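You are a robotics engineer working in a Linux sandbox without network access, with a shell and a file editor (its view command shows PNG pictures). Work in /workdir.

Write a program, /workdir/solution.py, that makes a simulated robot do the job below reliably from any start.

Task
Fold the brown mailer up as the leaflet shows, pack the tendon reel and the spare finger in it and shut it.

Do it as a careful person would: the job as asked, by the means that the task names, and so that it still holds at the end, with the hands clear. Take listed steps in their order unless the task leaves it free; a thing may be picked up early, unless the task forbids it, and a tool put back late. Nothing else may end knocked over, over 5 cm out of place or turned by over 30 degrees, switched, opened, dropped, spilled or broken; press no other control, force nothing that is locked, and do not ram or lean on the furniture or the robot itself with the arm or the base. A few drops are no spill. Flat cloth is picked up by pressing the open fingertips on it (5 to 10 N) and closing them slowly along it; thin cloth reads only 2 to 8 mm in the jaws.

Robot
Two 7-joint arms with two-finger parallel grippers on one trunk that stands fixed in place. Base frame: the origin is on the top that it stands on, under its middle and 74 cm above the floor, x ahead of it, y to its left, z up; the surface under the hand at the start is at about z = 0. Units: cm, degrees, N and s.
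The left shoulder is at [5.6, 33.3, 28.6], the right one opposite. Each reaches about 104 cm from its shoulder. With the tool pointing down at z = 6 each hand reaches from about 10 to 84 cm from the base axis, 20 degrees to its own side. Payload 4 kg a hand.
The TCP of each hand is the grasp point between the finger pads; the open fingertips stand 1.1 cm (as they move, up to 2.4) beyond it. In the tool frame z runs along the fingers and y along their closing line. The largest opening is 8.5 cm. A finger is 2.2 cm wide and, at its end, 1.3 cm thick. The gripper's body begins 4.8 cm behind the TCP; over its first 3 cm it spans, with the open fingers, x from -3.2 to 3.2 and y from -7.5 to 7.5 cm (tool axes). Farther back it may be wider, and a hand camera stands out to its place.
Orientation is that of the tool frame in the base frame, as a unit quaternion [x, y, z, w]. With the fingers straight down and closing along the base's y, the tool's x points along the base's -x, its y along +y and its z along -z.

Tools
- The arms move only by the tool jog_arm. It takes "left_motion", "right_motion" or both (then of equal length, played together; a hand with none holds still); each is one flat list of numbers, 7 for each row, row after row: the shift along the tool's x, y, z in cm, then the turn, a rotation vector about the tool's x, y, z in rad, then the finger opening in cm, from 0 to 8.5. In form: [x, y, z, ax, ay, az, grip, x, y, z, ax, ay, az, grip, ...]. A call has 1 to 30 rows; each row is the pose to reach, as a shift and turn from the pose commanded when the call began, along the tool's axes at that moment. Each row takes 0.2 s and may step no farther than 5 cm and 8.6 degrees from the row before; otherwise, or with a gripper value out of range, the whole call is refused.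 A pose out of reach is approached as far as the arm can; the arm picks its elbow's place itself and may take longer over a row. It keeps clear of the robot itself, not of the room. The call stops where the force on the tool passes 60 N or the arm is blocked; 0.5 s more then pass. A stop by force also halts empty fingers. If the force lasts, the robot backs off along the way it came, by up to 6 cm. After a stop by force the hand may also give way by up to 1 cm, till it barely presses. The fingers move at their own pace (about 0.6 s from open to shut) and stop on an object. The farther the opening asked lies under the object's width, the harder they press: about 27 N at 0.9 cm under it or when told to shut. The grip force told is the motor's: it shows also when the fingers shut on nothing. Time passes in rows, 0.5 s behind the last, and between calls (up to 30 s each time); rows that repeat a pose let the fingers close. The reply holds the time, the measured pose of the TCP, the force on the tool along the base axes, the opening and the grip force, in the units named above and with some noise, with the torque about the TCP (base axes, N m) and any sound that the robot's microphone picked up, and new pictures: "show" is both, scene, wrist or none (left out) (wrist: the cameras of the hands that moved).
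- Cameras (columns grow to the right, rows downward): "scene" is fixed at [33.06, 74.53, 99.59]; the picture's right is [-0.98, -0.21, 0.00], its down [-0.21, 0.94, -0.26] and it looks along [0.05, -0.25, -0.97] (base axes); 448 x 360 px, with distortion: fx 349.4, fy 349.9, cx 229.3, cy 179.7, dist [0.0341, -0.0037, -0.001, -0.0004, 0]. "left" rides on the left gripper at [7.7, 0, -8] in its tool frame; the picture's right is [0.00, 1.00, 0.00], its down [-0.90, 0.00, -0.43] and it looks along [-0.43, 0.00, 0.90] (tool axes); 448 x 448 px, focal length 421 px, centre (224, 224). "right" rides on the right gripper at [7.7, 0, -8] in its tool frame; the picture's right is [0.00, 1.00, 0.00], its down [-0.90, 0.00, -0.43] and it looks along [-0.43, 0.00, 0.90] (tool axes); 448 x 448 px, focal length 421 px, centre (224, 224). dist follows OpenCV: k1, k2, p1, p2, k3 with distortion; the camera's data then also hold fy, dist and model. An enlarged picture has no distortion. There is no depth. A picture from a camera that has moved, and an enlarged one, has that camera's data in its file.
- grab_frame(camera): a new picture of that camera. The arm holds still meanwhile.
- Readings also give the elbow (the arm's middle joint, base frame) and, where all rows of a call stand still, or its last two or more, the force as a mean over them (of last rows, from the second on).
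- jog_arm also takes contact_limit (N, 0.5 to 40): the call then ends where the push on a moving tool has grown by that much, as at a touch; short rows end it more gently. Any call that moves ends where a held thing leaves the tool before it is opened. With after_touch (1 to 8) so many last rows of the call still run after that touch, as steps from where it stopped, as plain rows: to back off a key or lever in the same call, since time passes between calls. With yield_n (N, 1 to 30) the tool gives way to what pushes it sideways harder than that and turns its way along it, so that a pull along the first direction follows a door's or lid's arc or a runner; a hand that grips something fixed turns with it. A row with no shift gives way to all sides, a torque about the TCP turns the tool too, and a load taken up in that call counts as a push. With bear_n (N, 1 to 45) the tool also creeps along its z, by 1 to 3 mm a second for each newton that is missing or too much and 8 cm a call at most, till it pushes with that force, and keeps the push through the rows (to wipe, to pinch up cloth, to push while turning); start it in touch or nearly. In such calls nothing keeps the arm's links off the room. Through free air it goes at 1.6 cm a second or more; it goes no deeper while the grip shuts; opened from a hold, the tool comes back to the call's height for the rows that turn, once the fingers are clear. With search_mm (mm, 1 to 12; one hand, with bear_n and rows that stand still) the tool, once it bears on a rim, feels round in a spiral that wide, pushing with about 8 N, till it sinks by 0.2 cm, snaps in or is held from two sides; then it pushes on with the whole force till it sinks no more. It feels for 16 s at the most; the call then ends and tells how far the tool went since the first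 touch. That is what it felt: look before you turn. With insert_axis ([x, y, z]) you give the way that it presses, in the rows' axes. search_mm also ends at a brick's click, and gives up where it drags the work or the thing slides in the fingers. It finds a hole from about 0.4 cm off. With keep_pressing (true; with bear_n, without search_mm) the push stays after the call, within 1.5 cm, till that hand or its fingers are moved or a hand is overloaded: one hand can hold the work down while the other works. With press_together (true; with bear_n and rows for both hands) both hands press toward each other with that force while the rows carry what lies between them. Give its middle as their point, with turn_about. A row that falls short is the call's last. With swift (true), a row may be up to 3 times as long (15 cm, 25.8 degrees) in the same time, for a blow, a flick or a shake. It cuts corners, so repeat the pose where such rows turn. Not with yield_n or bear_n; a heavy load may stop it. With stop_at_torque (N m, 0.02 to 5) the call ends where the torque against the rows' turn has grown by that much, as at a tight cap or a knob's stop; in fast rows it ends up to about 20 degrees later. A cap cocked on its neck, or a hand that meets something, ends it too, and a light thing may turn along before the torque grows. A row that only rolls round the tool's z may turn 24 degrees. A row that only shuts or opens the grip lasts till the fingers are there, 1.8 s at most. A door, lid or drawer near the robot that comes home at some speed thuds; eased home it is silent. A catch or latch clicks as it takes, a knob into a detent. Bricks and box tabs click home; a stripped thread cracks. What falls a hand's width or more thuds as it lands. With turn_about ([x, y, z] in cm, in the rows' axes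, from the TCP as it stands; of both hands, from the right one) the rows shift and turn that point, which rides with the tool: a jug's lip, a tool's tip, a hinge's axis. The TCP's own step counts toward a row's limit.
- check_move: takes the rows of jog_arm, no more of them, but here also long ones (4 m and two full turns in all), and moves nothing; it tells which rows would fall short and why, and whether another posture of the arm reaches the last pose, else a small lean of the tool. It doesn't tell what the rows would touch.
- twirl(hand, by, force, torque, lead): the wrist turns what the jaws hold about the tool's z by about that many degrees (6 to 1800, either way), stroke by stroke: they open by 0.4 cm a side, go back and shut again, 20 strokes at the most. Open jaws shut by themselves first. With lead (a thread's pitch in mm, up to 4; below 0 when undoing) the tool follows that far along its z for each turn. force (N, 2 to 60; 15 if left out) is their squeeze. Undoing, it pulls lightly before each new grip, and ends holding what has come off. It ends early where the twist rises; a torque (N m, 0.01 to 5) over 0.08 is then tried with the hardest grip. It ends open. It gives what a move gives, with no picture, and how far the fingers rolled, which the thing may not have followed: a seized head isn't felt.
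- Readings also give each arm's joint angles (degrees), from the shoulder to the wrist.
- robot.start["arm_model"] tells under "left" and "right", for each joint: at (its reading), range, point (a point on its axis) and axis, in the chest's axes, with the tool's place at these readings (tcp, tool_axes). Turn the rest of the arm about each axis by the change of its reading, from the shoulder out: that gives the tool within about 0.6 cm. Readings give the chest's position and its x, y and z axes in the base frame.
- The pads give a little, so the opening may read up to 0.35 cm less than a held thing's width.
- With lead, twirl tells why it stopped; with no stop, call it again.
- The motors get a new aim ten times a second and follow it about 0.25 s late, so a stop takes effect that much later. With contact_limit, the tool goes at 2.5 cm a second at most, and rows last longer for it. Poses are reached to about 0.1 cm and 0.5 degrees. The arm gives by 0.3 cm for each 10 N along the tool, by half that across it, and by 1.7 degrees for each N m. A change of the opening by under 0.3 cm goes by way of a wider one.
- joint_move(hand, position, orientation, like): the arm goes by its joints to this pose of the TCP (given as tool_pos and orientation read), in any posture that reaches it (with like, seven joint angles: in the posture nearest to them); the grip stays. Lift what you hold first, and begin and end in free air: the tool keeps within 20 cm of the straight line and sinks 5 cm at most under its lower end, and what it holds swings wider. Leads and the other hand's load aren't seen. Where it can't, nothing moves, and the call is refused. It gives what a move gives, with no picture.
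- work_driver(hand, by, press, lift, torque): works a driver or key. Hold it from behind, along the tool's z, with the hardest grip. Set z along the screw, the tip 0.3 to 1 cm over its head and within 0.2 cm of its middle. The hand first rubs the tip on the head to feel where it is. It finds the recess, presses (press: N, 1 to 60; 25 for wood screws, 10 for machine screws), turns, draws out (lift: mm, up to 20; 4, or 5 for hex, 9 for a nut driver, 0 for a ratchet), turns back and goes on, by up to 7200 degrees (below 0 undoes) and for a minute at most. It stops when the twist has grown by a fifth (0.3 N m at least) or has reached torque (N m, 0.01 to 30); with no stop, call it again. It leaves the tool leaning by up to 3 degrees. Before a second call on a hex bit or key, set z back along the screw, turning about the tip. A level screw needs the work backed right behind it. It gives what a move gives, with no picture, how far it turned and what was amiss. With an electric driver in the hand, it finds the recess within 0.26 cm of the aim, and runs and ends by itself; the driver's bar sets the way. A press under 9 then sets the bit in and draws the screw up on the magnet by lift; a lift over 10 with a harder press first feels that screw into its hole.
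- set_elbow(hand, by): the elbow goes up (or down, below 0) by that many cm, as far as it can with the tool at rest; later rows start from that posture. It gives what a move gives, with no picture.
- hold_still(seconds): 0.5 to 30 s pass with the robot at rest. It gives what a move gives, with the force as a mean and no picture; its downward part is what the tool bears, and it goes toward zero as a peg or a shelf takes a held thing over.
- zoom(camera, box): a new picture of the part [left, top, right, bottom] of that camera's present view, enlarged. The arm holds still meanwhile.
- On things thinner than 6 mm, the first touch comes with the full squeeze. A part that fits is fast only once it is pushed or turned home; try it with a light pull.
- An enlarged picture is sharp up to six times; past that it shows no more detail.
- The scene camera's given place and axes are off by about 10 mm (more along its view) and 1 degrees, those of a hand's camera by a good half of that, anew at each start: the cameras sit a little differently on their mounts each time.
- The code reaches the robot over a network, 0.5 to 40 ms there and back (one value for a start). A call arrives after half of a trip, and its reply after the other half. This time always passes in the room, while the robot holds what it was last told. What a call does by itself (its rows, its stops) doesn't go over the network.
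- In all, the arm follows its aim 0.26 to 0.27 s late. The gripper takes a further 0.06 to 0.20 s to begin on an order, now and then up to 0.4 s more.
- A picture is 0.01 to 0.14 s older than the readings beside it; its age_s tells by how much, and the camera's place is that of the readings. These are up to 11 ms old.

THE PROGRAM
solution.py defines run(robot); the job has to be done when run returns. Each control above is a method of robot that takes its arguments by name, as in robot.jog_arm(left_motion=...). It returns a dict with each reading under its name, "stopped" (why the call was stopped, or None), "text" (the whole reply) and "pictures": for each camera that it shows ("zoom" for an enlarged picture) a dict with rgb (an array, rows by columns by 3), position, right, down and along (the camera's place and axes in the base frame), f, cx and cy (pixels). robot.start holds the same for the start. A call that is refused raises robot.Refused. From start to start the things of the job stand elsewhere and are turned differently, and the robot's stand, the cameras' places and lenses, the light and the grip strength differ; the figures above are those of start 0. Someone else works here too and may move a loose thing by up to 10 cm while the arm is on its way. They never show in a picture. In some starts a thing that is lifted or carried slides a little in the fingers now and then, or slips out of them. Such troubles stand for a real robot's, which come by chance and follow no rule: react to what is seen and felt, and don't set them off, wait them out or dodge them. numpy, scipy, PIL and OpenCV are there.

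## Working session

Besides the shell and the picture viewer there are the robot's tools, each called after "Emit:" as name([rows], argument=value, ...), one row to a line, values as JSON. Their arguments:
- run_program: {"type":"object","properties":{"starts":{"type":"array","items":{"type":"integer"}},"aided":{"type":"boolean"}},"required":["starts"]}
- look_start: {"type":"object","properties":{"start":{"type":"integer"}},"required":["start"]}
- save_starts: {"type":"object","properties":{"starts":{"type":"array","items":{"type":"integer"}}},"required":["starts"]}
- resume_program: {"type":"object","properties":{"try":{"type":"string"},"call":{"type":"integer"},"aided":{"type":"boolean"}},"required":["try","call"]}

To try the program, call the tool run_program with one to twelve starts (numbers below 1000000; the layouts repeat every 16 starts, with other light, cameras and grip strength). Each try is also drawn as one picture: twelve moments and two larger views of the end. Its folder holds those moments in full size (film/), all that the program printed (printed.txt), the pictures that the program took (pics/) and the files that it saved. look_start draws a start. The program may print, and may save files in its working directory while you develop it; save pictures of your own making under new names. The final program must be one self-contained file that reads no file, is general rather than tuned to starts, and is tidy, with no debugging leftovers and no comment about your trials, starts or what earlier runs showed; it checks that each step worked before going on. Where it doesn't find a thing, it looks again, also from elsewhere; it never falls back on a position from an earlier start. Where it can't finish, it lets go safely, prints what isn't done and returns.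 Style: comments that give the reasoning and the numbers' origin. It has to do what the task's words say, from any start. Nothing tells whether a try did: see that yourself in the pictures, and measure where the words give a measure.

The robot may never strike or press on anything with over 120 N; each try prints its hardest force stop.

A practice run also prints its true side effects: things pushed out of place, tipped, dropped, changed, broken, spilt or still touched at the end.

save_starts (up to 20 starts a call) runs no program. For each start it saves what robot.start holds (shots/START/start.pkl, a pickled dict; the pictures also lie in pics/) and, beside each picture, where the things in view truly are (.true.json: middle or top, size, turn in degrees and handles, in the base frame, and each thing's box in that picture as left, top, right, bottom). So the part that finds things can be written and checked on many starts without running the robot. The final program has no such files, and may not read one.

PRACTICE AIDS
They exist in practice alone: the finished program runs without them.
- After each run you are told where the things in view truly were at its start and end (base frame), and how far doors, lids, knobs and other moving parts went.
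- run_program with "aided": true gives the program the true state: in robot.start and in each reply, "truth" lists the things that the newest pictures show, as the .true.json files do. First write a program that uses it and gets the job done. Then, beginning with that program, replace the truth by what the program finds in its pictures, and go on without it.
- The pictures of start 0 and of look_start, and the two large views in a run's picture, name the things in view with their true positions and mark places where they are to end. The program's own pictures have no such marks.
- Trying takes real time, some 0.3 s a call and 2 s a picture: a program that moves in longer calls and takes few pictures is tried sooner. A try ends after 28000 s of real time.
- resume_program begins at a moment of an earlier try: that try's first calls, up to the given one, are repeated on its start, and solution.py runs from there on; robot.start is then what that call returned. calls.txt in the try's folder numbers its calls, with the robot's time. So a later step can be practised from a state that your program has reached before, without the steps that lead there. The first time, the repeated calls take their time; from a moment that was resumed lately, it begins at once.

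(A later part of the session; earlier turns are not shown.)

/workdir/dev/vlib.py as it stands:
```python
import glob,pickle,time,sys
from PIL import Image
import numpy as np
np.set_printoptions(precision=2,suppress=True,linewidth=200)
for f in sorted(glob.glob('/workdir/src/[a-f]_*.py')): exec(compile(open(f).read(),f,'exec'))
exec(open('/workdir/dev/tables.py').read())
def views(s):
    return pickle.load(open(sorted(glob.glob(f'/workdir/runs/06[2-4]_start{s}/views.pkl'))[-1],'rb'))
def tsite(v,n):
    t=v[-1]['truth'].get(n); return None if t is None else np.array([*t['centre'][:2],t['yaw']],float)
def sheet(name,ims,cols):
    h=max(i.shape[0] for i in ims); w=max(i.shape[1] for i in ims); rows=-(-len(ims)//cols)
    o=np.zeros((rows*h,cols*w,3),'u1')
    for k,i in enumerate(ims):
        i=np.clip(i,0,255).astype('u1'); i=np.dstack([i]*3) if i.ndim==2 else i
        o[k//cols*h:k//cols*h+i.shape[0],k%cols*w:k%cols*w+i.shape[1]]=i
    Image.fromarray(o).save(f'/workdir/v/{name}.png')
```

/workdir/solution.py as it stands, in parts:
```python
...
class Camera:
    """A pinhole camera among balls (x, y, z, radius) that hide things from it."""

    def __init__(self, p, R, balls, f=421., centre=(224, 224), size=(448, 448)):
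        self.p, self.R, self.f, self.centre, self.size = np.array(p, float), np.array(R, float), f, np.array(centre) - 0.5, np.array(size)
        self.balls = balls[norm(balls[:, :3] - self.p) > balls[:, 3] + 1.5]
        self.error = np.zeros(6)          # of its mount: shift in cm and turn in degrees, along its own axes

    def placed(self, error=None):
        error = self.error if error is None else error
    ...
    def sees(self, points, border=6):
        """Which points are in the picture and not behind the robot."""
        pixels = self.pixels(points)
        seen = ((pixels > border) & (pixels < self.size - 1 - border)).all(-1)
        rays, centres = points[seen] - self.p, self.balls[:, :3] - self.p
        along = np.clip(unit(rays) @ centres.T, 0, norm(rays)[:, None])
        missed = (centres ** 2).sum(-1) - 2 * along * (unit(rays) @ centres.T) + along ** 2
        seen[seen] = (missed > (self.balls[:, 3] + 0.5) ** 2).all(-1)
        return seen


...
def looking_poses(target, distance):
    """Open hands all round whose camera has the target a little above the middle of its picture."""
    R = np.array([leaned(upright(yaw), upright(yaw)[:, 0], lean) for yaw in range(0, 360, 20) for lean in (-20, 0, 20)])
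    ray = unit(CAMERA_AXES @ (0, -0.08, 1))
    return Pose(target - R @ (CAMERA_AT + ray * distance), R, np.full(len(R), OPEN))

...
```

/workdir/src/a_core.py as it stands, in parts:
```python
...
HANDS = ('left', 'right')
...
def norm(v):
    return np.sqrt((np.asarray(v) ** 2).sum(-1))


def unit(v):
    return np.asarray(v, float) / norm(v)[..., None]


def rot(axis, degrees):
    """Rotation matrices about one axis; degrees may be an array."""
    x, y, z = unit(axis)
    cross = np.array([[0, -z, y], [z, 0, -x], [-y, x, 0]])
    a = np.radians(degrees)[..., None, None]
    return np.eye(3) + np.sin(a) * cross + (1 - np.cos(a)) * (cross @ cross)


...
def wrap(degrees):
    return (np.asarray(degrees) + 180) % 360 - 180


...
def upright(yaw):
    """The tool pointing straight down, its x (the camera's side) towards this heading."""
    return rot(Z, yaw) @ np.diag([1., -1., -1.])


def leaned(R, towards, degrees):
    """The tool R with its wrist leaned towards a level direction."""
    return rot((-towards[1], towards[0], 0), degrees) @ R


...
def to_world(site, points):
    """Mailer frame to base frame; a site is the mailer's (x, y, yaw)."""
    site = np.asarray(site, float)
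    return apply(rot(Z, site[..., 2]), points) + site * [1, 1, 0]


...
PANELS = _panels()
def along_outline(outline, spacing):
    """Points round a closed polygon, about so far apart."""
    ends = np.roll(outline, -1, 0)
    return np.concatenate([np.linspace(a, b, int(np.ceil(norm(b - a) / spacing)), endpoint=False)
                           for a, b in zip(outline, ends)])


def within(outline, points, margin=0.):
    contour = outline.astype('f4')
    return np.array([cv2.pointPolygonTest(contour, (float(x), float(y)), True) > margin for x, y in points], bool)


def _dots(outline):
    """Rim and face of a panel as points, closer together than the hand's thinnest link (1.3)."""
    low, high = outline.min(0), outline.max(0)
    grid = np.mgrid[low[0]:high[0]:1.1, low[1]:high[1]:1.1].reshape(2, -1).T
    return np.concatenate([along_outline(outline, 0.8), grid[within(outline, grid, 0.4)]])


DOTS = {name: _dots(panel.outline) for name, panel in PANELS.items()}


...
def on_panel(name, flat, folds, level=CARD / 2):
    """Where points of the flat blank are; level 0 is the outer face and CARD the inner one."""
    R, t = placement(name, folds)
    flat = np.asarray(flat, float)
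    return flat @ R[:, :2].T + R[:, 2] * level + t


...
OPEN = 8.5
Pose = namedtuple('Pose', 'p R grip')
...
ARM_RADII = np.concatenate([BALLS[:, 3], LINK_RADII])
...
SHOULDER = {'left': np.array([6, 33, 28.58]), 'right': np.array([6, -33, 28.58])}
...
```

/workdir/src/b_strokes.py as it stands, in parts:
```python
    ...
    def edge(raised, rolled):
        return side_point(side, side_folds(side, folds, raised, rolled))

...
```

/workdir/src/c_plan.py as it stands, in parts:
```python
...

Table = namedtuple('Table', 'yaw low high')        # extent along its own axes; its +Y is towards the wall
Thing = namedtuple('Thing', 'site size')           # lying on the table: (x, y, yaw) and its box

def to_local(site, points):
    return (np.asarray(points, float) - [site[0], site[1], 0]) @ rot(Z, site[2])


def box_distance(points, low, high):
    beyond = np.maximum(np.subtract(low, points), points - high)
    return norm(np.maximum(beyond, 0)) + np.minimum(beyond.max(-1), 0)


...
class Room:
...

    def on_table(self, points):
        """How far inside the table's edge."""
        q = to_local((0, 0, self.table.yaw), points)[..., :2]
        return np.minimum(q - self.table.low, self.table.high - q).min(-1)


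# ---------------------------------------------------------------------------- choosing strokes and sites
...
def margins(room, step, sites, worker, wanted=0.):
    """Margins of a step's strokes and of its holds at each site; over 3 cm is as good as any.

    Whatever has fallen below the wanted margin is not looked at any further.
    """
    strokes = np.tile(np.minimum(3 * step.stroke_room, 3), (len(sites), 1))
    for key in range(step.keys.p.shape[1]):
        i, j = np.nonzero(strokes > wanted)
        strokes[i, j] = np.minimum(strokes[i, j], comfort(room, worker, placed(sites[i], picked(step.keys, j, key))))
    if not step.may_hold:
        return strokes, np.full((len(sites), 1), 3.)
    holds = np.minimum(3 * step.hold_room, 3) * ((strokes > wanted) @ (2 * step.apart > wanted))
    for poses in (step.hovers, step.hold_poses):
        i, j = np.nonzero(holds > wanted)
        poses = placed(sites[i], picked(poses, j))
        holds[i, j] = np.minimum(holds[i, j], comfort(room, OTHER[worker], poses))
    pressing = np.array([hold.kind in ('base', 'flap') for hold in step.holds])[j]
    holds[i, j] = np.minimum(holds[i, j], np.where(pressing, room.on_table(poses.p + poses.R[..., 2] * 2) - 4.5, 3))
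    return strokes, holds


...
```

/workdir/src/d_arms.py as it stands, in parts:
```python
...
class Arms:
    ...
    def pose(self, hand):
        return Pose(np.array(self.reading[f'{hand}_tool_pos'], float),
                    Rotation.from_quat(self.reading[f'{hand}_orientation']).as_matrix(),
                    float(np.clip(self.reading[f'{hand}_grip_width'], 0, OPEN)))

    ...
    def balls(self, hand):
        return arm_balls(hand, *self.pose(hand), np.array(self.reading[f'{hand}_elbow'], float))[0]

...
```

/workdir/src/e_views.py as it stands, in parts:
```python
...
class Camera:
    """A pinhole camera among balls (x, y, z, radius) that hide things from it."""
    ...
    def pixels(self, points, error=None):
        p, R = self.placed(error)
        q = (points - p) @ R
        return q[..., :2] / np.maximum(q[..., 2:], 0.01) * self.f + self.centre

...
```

View /workdir/v/a.png

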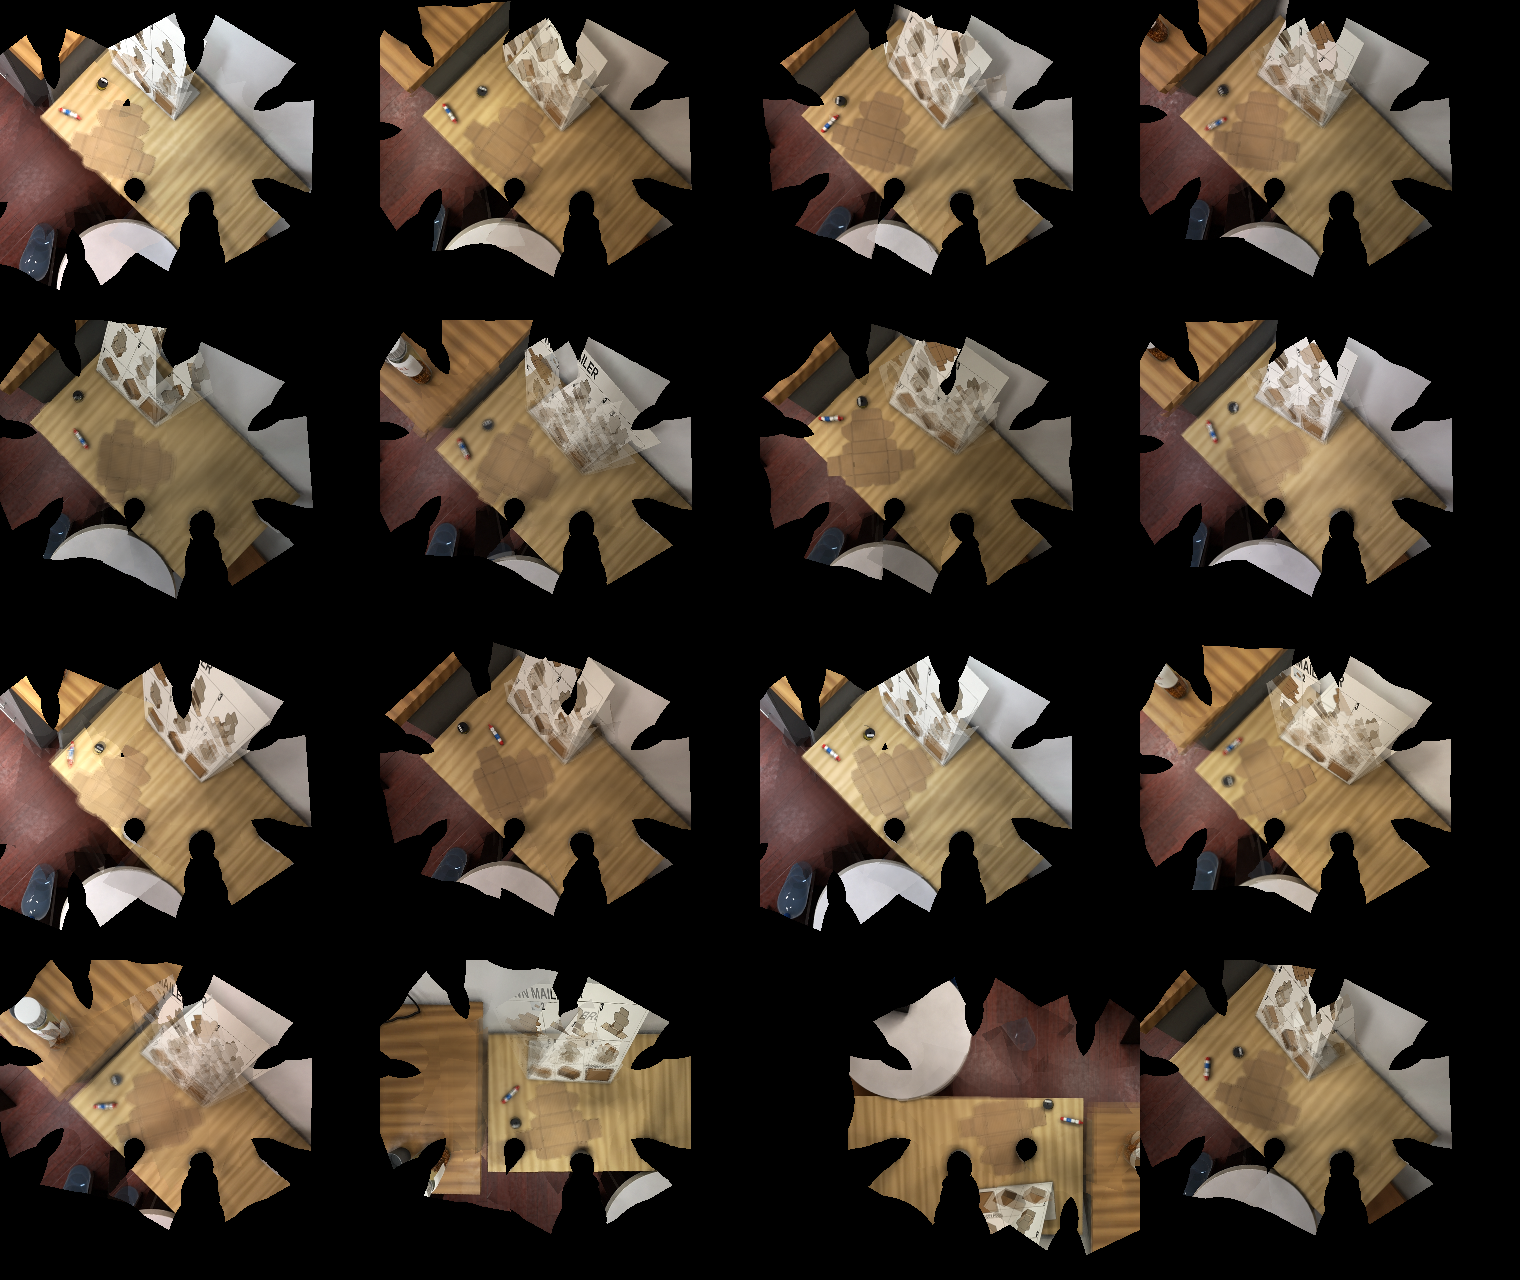

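```bash
cd /workdir && cat > /tmp/a.py <<'E'
exec(open('/workdir/dev/vlib.py').read())
def chroma(rgb):
    l=np.log(cv2.GaussianBlur(rgb.astype('f4'),(0,0),1.5)+4); return l[...,0]-l[...,1],l[...,1]-l[...,2]
ims=[]
for s,ks in ((0,(5,9,10,16)),(7,(5,8,12,17)),(12,(4,8,9,17)),(13,(4,9,11,18))):
    v=views(s)
    for k in ks:
        x=v[k]; ab=np.concatenate([np.reshape(chroma(y['pic']['rgb']),(2,-1))[:,::7] for y in v if y['cam']==x['cam'] and y['tag']=='ring'],1)
        h=(ab[0]-.45*ab[1])[(ab[1]>.25)&(ab[1]<.55)]; h0=np.percentile(h,25)
        for _ in range(5): h0=h[abs(h-h0)<.015].mean()
        a,b=chroma(x['pic']['rgb']); hh=a-.45*b-h0
        m=cv2.applyColorMap(np.clip((hh+.05)/.2*255,0,255).astype('u1'),cv2.COLORMAP_TURBO)[...,::-1]*np.where(b>.22,1,.4)[...,None]
        ims+=[cv2.resize(i.astype('u1'),None,fx=.5,fy=.5,interpolation=cv2.INTER_AREA) for i in(x['pic']['rgb'],m)]
sheet('a',ims,8)
E
python /tmp/a.py 2>&1 | grep -v Warn
```

```text
(no output)
```

View /workdir/v/a.png

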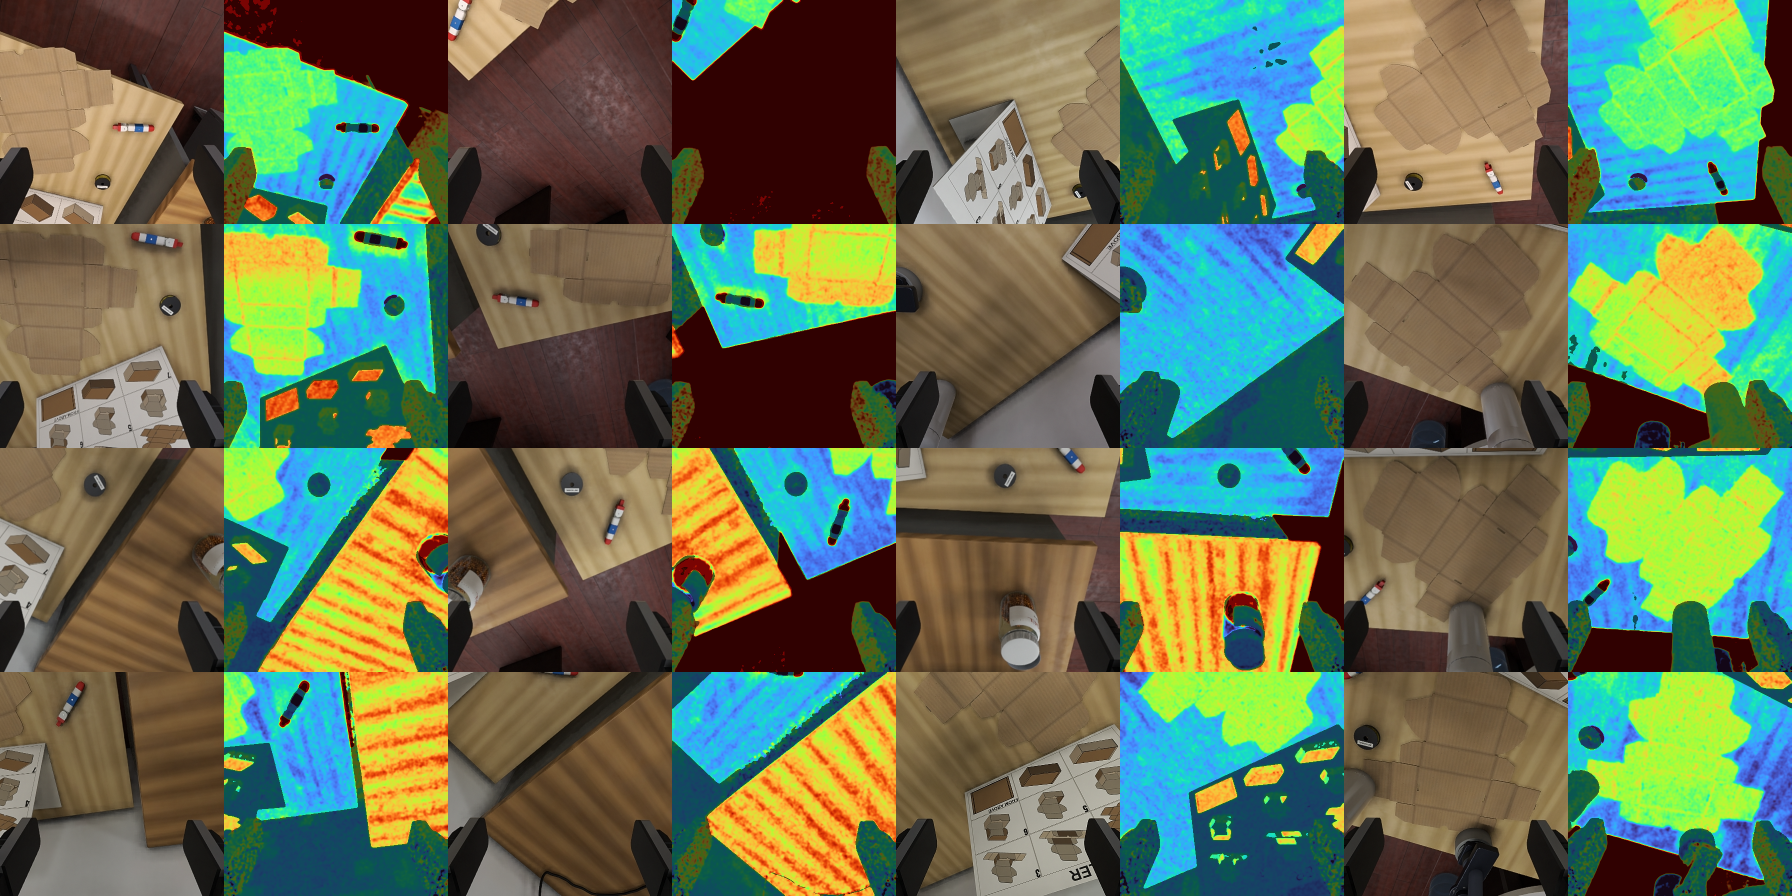

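```bash
cd /workdir && cat > /tmp/a.py <<'E'
exec(open('/workdir/dev/vlib.py').read())
ims=[]
for s in (0,3,7,12,13,14):
    v=views(s)
    for x,n in zip(v[-2:],('tendon reel','spare finger')):
        p=x['pic']; c=Camera(p['position'],np.transpose([p['right'],p['down'],p['along']]),x['balls'])
        G=np.stack(np.meshgrid(np.arange(-7,7,.04),np.arange(4,-4,-.04),[1.2]),-1)[:,:,0]
        px=c.pixels(to_world(tsite(v,n),G)).astype('f4'); ims.append(cv2.remap(p['rgb'],px[...,0],px[...,1],cv2.INTER_CUBIC))
sheet('a',ims,4)
E
python /tmp/a.py
```

```text
(no output)
```

View /workdir/v/a.png

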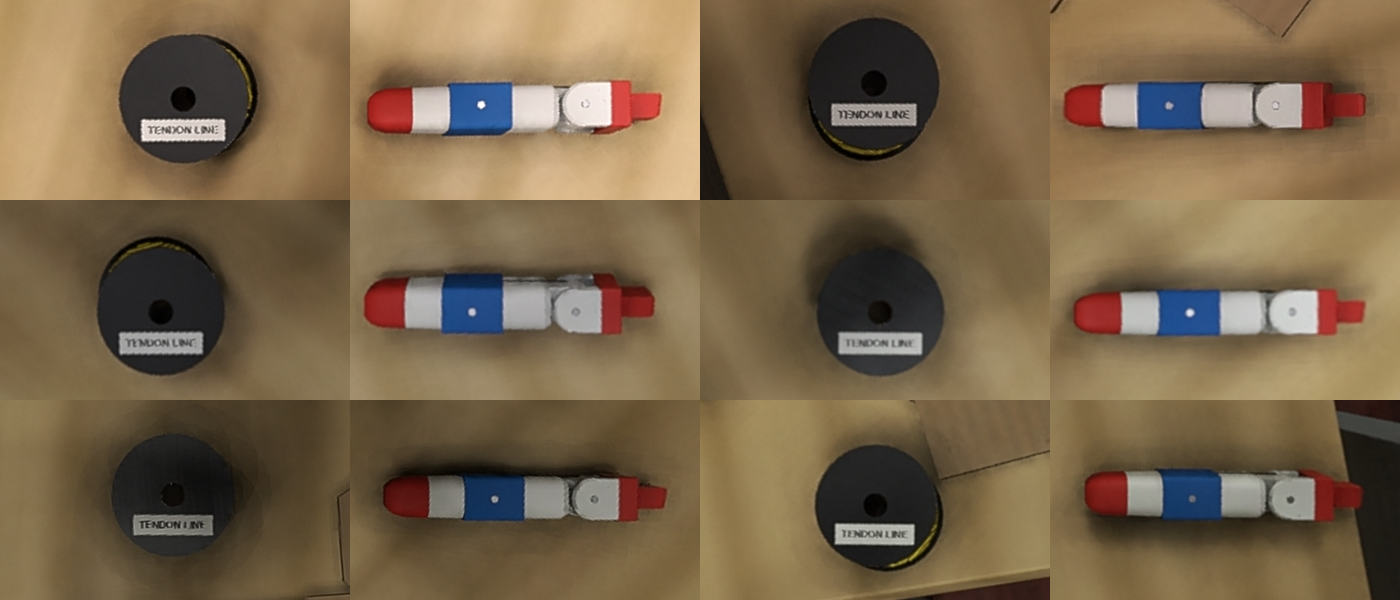

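```bash
cd /workdir && cat > src/e_views.py <<'E'

# ---------------------------------------------------------------------------- pictures

CAMERA_AT = np.array([7.7, 0, -8])                               # a hand's camera, in the tool frame
CAMERA_AXES = np.array([[0, 1, 0], [-0.903, 0, -0.43], [-0.43, 0, 0.903]]).T
COLUMNS = np.array([(*shoulder[:2], z, 5.0) for shoulder in SHOULDER.values() for z in range(2, 33, 5)]
                   + [(-1.5, 0, 3, 5.5), (-7, 0, 10.5, 4.5), (-1, 0, 10.5, 4.5), (5, 0, 10.5, 4.5)]
                   + [(-1 - 21 * share, 0, 10 + 65 * share, 3.8) for share in np.linspace(0, 1, 15)])


def robot_balls(*arms):
    return np.concatenate([COLUMNS] + [np.column_stack([balls, ARM_RADII]) for balls in arms])


class Lens:
    """What has been learnt about one hand's camera."""

    def __init__(self):
        self.error = np.zeros(6)          # of its mount: shift in cm and turn in degrees, along its own axes
        self.doubt = np.diag([0.4, 0.4, 0.6, 0.6, 0.6, 0.6]) ** 2       # the covariance of that
        self.wood = None                  # redness and yellowness of the table, under this camera's colour cast


class Camera:
    """A pinhole camera among balls (x, y, z, radius) that hide things from it."""

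    def __init__(self, p, R, balls, lens, f=421., centre=(224, 224), size=(448, 448)):
        self.p, self.R, self.lens = np.array(p, float), np.array(R, float), lens
        self.f, self.centre, self.size = f, np.array(centre) - 0.5, np.array(size)
        self.balls = balls[norm(balls[:, :3] - self.p) > balls[:, 3] + 1.5]

    def placed(self, change=0.):
        error = self.lens.error + change
        return self.p + self.R @ error[:3], self.R @ Rotation.from_rotvec(np.radians(error[3:])).as_matrix()

    def pixels(self, points, change=0.):
        p, R = self.placed(change)
        q = (points - p) @ R
        return q[..., :2] / np.maximum(q[..., 2:], 0.01) * self.f + self.centre

    def sees(self, points, border=6):
        """Which points are in the picture and not behind the robot."""
        pixels = self.pixels(points)
        seen = ((pixels >= border) & (pixels <= self.size - 1 - border)).all(-1)
        rays, centres = points[seen] - self.p, self.balls[:, :3] - self.p
        ahead = unit(rays) @ centres.T
        along = np.clip(ahead, 0, norm(rays)[:, None])
        seen[seen] = ((centres ** 2).sum(-1) - 2 * along * ahead + along ** 2 > (self.balls[:, 3] + 0.5) ** 2).all(-1)
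        return seen


class View(Camera):
    """A picture from a hand's camera."""

    def __init__(self, picture, balls, lens):
        super().__init__(picture['position'], np.transpose([picture[axis] for axis in ('right', 'down', 'along')]), balls, lens,
                         picture['f'], (picture['cx'], picture['cy']), picture['rgb'].shape[1::-1])
        self.rgb = picture['rgb']
        # In log ratios a colour cast is a mere offset.  Grain and gloss move the wood's colour along
        # the line R/G = 0.45 G/B, so redness is counted from that line: card 0.05, dark red floor 0.3.
        red, green, blue = cv2.split(np.log(cv2.GaussianBlur(self.rgb.astype('f4'), (0, 0), 1.2) + 4))
        self.yellow = green - blue
        self.red = red - green - 0.45 * self.yellow
        self.light = green

    @functools.cached_property
    def hidden(self):
        """NaN where the robot stands before the table, else 0."""
        pixels = np.moveaxis(np.mgrid[2:self.size[1]:4, 2:self.size[0]:4][::-1], 0, -1)
        p, R = self.placed()
        rays = np.insert((pixels - self.centre) / self.f, 2, 1, -1) @ R.T
        seen = self.sees(p - rays * p[2] / np.minimum(rays[..., 2:], -0.01), 0)
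        return cv2.resize(np.where(seen, 0, np.nan).astype('f4'), tuple(self.size), interpolation=cv2.INTER_NEAREST)

    def looks_like(self, kind):
        """1 for the pixels of that kind of surface, 0 for the others."""
        red, yellow = self.red - self.lens.wood[0], self.yellow - self.lens.wood[1]
        woody = abs(yellow) < 0.18
        if kind == 'card':
            return np.clip((red - 0.01) / 0.035, 0, 1) * (woody & (red < 0.13)) + self.hidden
        if kind == 'dark':
            return (self.light < np.median(self.light[woody]) - 0.35) * (yellow < -0.2) * (abs(red) < 0.13) + self.hidden
        return {'table': woody & (abs(red) < 0.03), 'wood': woody & (abs(red) < 0.13), 'floor': (red > 0.15) & (yellow < -0.15),
                'white': (yellow < -0.2) & (abs(red) < 0.08), 'red': red > 0.55, 'blue': yellow < -0.62}[kind] + self.hidden


def table_colour(views):
    """The table is the least red of the wooden things in the room, and fills most of the pictures."""
    red, yellow = (np.concatenate([getattr(view, name)[::4, ::4].ravel() for view in views]) for name in ('red', 'yellow'))
    red, yellow = (values[abs(yellow - 0.4) < 0.17] for values in (red, yellow))
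    mode = np.percentile(red, 20)
    for _ in range(6):
        near = abs(red - mode) < 0.015
        mode = red[near].mean()
    return mode, np.median(yellow[near])


def hand_camera(pose, balls):
    return Camera(pose.p + pose.R @ CAMERA_AT, pose.R @ CAMERA_AXES, balls, Lens())


def looking_poses(target, distance):
    """Open hands all round whose camera has the target a little above the middle of its picture."""
    R = np.array([leaned(upright(yaw), upright(yaw)[:, 0], lean) for yaw in range(0, 360, 20) for lean in (-20, 0, 20)])
    ray = unit(CAMERA_AXES @ (0, -0.08, 1))
    return Pose(target - R @ (CAMERA_AT + ray * distance), R, np.full(len(R), OPEN))


# ---------------------------------------------------------------------------- finding things by their colours

def level_grid(centre, reach, cell):
    steps = np.arange(-round(reach / cell), round(reach / cell) + 1) * cell
    return np.stack(np.meshgrid(centre[0] + steps, centre[1] + steps, [0], indexing='ij'), -1)[:, :, 0]


def mosaic(views, kind, points):
    """For a grid of points: the share of the pictures that show this kind of surface there, or NaN."""
    layers = np.array([cv2.remap(view.looks_like(kind).astype('f4'), view.pixels(points).astype('f4'), None,
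                                 cv2.INTER_LINEAR, borderValue=np.nan) for view in views])
    count = np.isfinite(layers).sum(0)
    return np.nansum(layers, 0) / np.where(count, count, np.nan)


def find_table(views):
    """Its front edge is the straight line that has the most floor close behind it; the wall is opposite."""
    grid = level_grid((15, 0), 100, 0.5)
    top = grid[ndimage.binary_opening(mosaic(views, 'table', grid) > 0.4, np.ones((5, 5)))]
    floor = grid[mosaic(views, 'floor', grid) > 0.5]

    def bordering(yaw):
        back = rot(Z, yaw) @ Y
        beyond = np.percentile(top[::3] @ back, 0.1) - floor @ back
        return np.maximum(1 - abs(beyond) / 5, 0).sum()

    yaw = max(range(-180, 180, 2), key=bordering)
    yaw = max(yaw + np.arange(-2, 2, 0.2), key=bordering)
    low, high = np.percentile(to_local((0, 0, yaw), top)[:, :2], (0.1, 99.9), axis=0)
    return Table(yaw, low, high)


def match(views, pattern, grid, yaws, allowed=True):
    """The site on a grid that a pattern fits best, and the fit: 1 at best, 0 for nothing.

    A pattern lists (kind of surface, points in the thing's frame, weight); a negative weight
    tells where that surface is not to be seen.
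    """
    cell, size = grid[1, 0, 0] - grid[0, 0, 0], len(grid)
    border = int(max(norm(points[:, :2]).max() for _, points, _ in pattern) / cell) + 2
    wide = level_grid(grid[size // 2, size // 2], (size // 2 + border) * cell, cell)

    @functools.cache
    def layer(kind, z):
        return np.nan_to_num(mosaic(views, kind, wide + Z * z)).astype('f4')

    fits = np.zeros((len(yaws), size, size), 'f4')
    for fit, yaw in zip(fits, yaws):
        for kind, points, weight in pattern:
            corners = (points @ rot(Z, yaw).T / cell + border).round().astype(int)
            for (i, j, _), z in zip(corners, points[:, 2]):
                fit += weight / len(points) * layer(kind, z)[i:i + size, j:j + size]
    fits = np.where(allowed, fits, -9)
    k, i, j = np.unravel_index(fits.argmax(), fits.shape)
    return np.array([*grid[i, j, :2], wrap(yaws[k])]), float(fits[k, i, j])


def find(views, pattern, table, near=None, turns=(0, 180)):
    """Search the whole table, or near a site, with yaws of turns[0] +- turns[1]; then sharpen the best match."""
    radius = max(norm(points[:, :2]).max() for _, points, _ in pattern)
    cell = 1. if radius > 10 else 0.5
    grid = level_grid((15, 0), 85, cell) if near is None else level_grid(near, 14, cell)
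    step = np.degrees(1.5 * cell / radius)
    yaws = turns[0] + np.linspace(-turns[1], turns[1], int(2 * turns[1] / step) + 1)
    site, _ = match(views, pattern, grid, yaws, table.depth(grid) > 0)
    return match(views, pattern, level_grid(site, 2 * cell, cell / 5), site[2] + np.linspace(-step, step, 9) * (turns[1] > 0))


def patch(xs, ys, zs):
    return np.array(list(itertools.product(xs, ys, zs)), float)


def ring(radius, z, count=20):
    return rot(Z, np.arange(count) * 360 / count) @ X * radius + Z * z


def easel_face(xs, zs):
    points = patch(xs, [-9.65], zs)
    return points + Y * points[:, 2:] * 0.563


# Sizes and colours are from rectified close-ups.  The leaflet leans back on an easel; its margin is white.
LEAFLET = [('white', easel_face(np.linspace(-20.4, 20.4, 15), [0.6]), 0.5),
           ('white', easel_face((-20.4, 20.4), (0.6, 5, 10, 15, 20)), 0.5),
           ('table', easel_face(np.linspace(-20, 20, 9), (0.6, 5, 10, 15, 20)), -1),
           ('white', patch(np.linspace(-20, 20, 15), [-10.6], [0]), -0.5),
           ('white', easel_face((-21.9, 21.9), (0.6, 5, 10)), -0.3)]
Item = namedtuple('Item', 'name size pattern turns')
FINGER = Item('spare finger', (11.5, 1.8, 1.9), [
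    ('red', patch((-5.3, -4.5, 3.95, 5.3), (-0.3, 0.3), [1.5]), 0.35), ('blue', patch((-2.3, -1.5, -0.65), (-0.55, 0.55), [1.5]), 0.35),
    ('wood', patch(np.linspace(-4.5, 4, 9), (-1.4, 1.4), [1.5]), 0.3), ('wood', patch(np.linspace(-4.5, 4, 9), (-0.6, 0.6), [1.5]), -0.3),
    ('red', patch((-6.3, -3.6, 3.1, 6.3), (-0.3, 0.3), [1.5]), -0.2)], (0, 180))
REEL = Item('tendon reel', (5, 5, 1.7), [
    ('dark', ring(2.15, 1.7), 0.6), ('dark', ring(0.8, 1.7, 6), 0.4), ('dark', ring(2.9, 1.7), -0.6), ('dark', ring(3.8, 1.7), -0.4)], (0, 0))


def card_pattern(folds):
    """Card all along the inside of the mailer's outline, as seen from above, and none just outside it."""
    rims, faces = (np.concatenate([on_panel(name, dots(panel.outline), folds) for name, panel in PANELS.items()])
                   for dots in (lambda outline: along_outline(outline, 0.5), spread_over))
    dots = np.concatenate([rims, faces])
    grid = level_grid((0, 5), 27, 1.5).reshape(-1, 3)
    gaps = norm(grid[:, None, :2] - dots[:, :2])
    grid[:, 2] = (np.where(gaps < gaps.min(1, keepdims=True) + 0.7, dots[:, 2], 0).max(1) / 3).round() * 3
    outside = gaps.min(1) > 0.9
    inward = norm(grid[:, None, :2] - grid[outside, :2]).min(1)
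    return [('card', grid[~outside & (inward > 1.6) & (inward < 4)], 1), ('card', grid[outside & (gaps.min(1) < 2.6)], -1)]
E
python - <<'E'
import re
p='/workdir/src/a_core.py'; s=open(p).read()
s=s.replace('''def _dots(outline):
    """Rim and face of a panel as points, closer together than the hand's thinnest link (1.3)."""
    low, high = outline.min(0), outline.max(0)
    grid = np.mgrid[low[0]:high[0]:1.1, low[1]:high[1]:1.1].reshape(2, -1).T
    return np.concatenate([along_outline(outline, 0.8), grid[within(outline, grid, 0.4)]])


DOTS = {name: _dots(panel.outline) for name, panel in PANELS.items()}
''','''def spread_over(outline):
    """Rim and face of a panel as points, closer together than the hand's thinnest link (1.3)."""
    low, high = outline.min(0), outline.max(0)
    grid = np.mgrid[low[0]:high[0]:1.1, low[1]:high[1]:1.1].reshape(2, -1).T
    return np.concatenate([along_outline(outline, 0.8), grid[within(outline, grid, 0.4)]])


DOTS = {name: spread_over(panel.outline) for name, panel in PANELS.items()}
''')
open(p,'w').write(s)
p='/workdir/src/e_views.py'; s=open(p).read()
s=s.replace('''    rims, faces = (np.concatenate([on_panel(name, dots(panel.outline), folds) for name, panel in PANELS.items()])
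                   for dots in (lambda outline: along_outline(outline, 0.5), spread_over))
    dots = np.concatenate([rims, faces])
''','''    dots = np.concatenate([on_panel(name, DOTS[name], folds) for name in PANELS])
''')
open(p,'w').write(s)
p='/workdir/src/c_plan.py'; s=open(p).read()
s=s.replace('''Table = namedtuple('Table', 'yaw low high')        # extent along its own axes; its +Y is towards the wall
Thing =''','''Thing =''')
s=s.replace('''def box_distance(points''','''class Table(namedtuple('Table', 'yaw low high')):
    """Its extent along its own axes; its +Y is towards the wall."""

    def depth(self, points):
        """How far inside its edge."""
        q = to_local((0, 0, self.yaw), points)[..., :2]
        return np.minimum(q - self.low, self.high - q).min(-1)


def box_distance(points''',1)
s=s.replace('''
    def on_table(self, points):
        """How far inside the table's edge."""
        q = to_local((0, 0, self.table.yaw), points)[..., :2]
        return np.minimum(q - self.table.low, self.table.high - q).min(-1)
''','')
s=s.replace('room.on_table(','room.table.depth(')
open(p,'w').write(s)
p='/workdir/src/g_job.py'; s=open(p).read()
s=s.replace('room.on_table(','room.table.depth(')
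open(p,'w').write(s)
E
cat >> dev/vlib.py <<'E'
def load(s):
    v=views(s); L={h:Lens() for h in HANDS}
    for x in v:
        if x['cam']!='scene': x['view']=View(x['pic'],x['balls'],L[x['cam']])
    for h in HANDS: L[h].wood=table_colour([x['view'] for x in v if x['cam']==h and x['tag']=='ring'])
    return v,L
def tagged(v,*t): return [x['view'] for x in v if x['tag'] in t and 'view' in x]
def err(site,t): return np.r_[to_local(t,site*[1,1,0])[:2],wrap(site[2]-t[2])].round(1)
E
cat > /tmp/a.py <<'E'
exec(open('/workdir/dev/vlib.py').read())
for s in map(int,sys.argv[1:]):
    t0=time.time(); v,L=load(s); R=tagged(v,'ring'); T=find_table(R); out=f'{s:2d} T {T.yaw:.1f} {T.low.round()} {T.high.round()} {time.time()-t0:.1f}s'
    for n,pat,turns in(('leaflet',LEAFLET,(T.yaw,25)),('brown mailer',card_pattern({}),(0,180)),('spare finger',FINGER.pattern,FINGER.turns),('tendon reel',REEL.pattern,REEL.turns)):
        t0=time.time(); site,fit=find(R,pat,T,None,turns); out+=f' | {n[-4:]} {err(site,tsite(v,n))} {fit:.2f} {time.time()-t0:.0f}s'
    print(out,flush=True)
E
(OMP_NUM_THREADS=1 python /tmp/a.py 0 1 2 3 4 5 6 7 & OMP_NUM_THREADS=1 python /tmp/a.py 8 9 10 11 12 13 14 15; wait) 2>&1 | sort -n
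```

```text
 0 T 178.8 [-76. -94.] [26. 48.] 1.5s | flet [ 35.5 -78.5 -26. ] 0.45 2s | iler [0.3 0.2 0.6] 0.78 1s | nger [-0.4 -0.8  0. ] 0.54 1s | reel [-108.    25.3  -62. ] 0.66 0s
 1 T -129.4 [-87. -26.] [37. 46.] 1.0s | flet [ 0.2 -0.4  0.1] 0.83 2s | iler [-0.4 -0.3 -1.3] 0.91 1s | nger [ 0.4  0.  -0.1] 0.56 1s | reel [ -0.2   0.7 -73. ] 0.61 0s
 2 T -129.2 [-87. -26.] [37. 50.] 1.0s | flet [-0.1  0.5 -0.8] 0.79 2s | iler [-0.4 -0.  -0.9] 0.92 1s | nger [ 0.1 -0.1  0.8] 0.82 1s | reel [   0.2    0.3 -172. ] 0.63 0s
 3 T -125.2 [-89. -27.] [40. 56.] 0.9s | flet [70.6 19.1 -5.9] 0.61 2s | iler [ 0.  -0.1  0.3] 0.91 1s | nger [0.  0.1 1.4] 0.70 1s | reel [ -0.1  -0.  154. ] 0.70 0s
 4 T -150.0 [-96. -48.] [25. 48.] 0.9s | flet [ 0.4 -0.1 -1.6] 0.52 2s | iler [ 0.1  0.2 -0.3] 0.83 2s | nger [ 0.2 -0.5  0.3] 0.50 1s | reel [ 1.1 -0.7 93. ] 0.59 0s
 5 T -126.0 [-78. -28.] [44. 52.] 1.0s | flet [47.6 28.8  6.1] 0.60 3s | iler [-0.   0.2 -0.3] 0.88 2s | nger [-0.1 -0.3 -1.7] 0.47 1s | reel [   2.    69.8 -112. ] 0.58 0s
 6 T -125.8 [-88. -26.] [39. 57.] 1.1s | flet [0.4 0.5 0.1] 0.78 2s | iler [ 0.1  0.1 -0.2] 0.93 1s | nger [-0.6  0.5 -2. ] 0.89 1s | reel [ -0.4   0.1 175. ] 0.71 0s
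 7 T -129.4 [-88. -25.] [36. 45.] 1.0s | flet [0.  0.  0.3] 0.54 2s | iler [-0.  -0.2 -1.9] 0.77 1s | nger [ 0.4 -0.3 -1.2] 0.53 1s | reel [ -35.4 -108.6    5. ] 0.56 0s
 8 T 175.2 [-79. -93.] [30. 49.] 1.7s | flet [  0.4  13.3 -52.6] 0.41 2s | iler [-0.4  0.1 -1.2] 0.67 1s | nger [  38.8   24.2 -129.2] 0.33 1s | reel [-14.5  -1.3 120. ] 0.49 0s
 9 T -127.2 [-87. -27.] [38. 53.] 1.0s | flet [-0.8  0.8 -0.6] 0.73 2s | iler [-0.7 -0.1 -1. ] 0.87 1s | nger [0.3 0.1 2.3] 0.77 1s | reel [ -0.2  -0.4 153. ] 0.80 0s
10 T 164.8 [-62. -86.] [26. 48.] 1.0s | flet [-32.8 -20.6 -70.1] 0.35 2s | iler [-0.  -0.2 -0.7] 0.83 1s | nger [ 0.3 -0.3  1.2] 0.61 1s | reel [ 79.8 -70.4  89. ] 0.66 0s
11 T -132.0 [-77. -27.] [42. 44.] 1.0s | flet [ 0.2  0.3 -0.2] 0.96 2s | iler [ 0.2 -0.1  0.1] 0.83 1s | nger [0.3 0.1 0.5] 0.64 1s | reel [ -0.1   0.3 -11. ] 0.50 0s
12 T -128.6 [-69. -28.] [42. 45.] 1.1s | flet [-0.  -0.4 -0.3] 0.48 2s | iler [-0.   0.3  0.5] 0.79 1s | nger [-0.7  0.6 -2.3] 0.52 1s | reel [ 55.6  79.4 162. ] 0.59 0s
13 T -81.4 [-45. -10.] [63. 68.] 1.1s | flet [-0.1  0.2  0.2] 0.87 3s | iler [0.3 0.  0.2] 0.81 2s | nger [ 0.   0.1 -0.1] 0.57 1s | reel [-0.   0.6 85. ] 0.56 0s
14 T 96.2 [-63. -37.] [56. 41.] 0.9s | flet [-0.3 -0.5 -1.6] 0.53 2s | iler [ 0.   0.2 -0.3] 0.78 1s | nger [-0.   0.1 -1.1] 0.86 1s | reel [ -0.4   0.1 -81. ] 0.69 0s
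15 T -127.0 [-97. -26.] [30. 54.] 0.9s | flet [-0.1  0.6  0.5] 0.79 2s | iler [-0.   0.3  0.1] 0.91 1s | nger [0.2 0.4 1.3] 0.63 1s | reel [  0.1   0.4 -12. ] 0.60 0s
```

```bash
cd /workdir && cat > /tmp/b.py <<'E'
exec(open('/workdir/dev/vlib.py').read())
ims=[]
for s in (0,2,3,4,7,8,10,12,13,14):
    v,L=load(s); R=tagged(v,'ring'); g=level_grid((15,0),95,.5); print(s,[np.round(L[h].wood,2) for h in HANDS])
    m=[np.nan_to_num(mosaic(R,k,g)) for k in('floor','table','dark')]
    ims.append(np.dstack(m)[::-1,::-1]*255)
sheet('a',ims,5)
E
python /tmp/b.py
```

```text
0 [array([0.03, 0.31], dtype=float32), array([-0.02,  0.31], dtype=float32)]
2 [array([0.05, 0.4 ], dtype=float32), array([0.01, 0.36], dtype=float32)]
3 [array([0.06, 0.37], dtype=float32), array([0.01, 0.37], dtype=float32)]
4 [array([-0.01,  0.37], dtype=float32), array([-0.01,  0.35], dtype=float32)]
7 [array([0.  , 0.32], dtype=float32), array([0.03, 0.33], dtype=float32)]
8 [array([-0.  ,  0.31], dtype=float32), array([0.04, 0.38], dtype=float32)]
10 [array([-0.01,  0.29], dtype=float32), array([-0.  ,  0.33], dtype=float32)]
12 [array([-0.  ,  0.34], dtype=float32), array([0.07, 0.4 ], dtype=float32)]
13 [array([-0.  ,  0.39], dtype=float32), array([-0.01,  0.41], dtype=float32)]
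14 [array([0.03, 0.43], dtype=float32), array([-0.01,  0.41], dtype=float32)]
```

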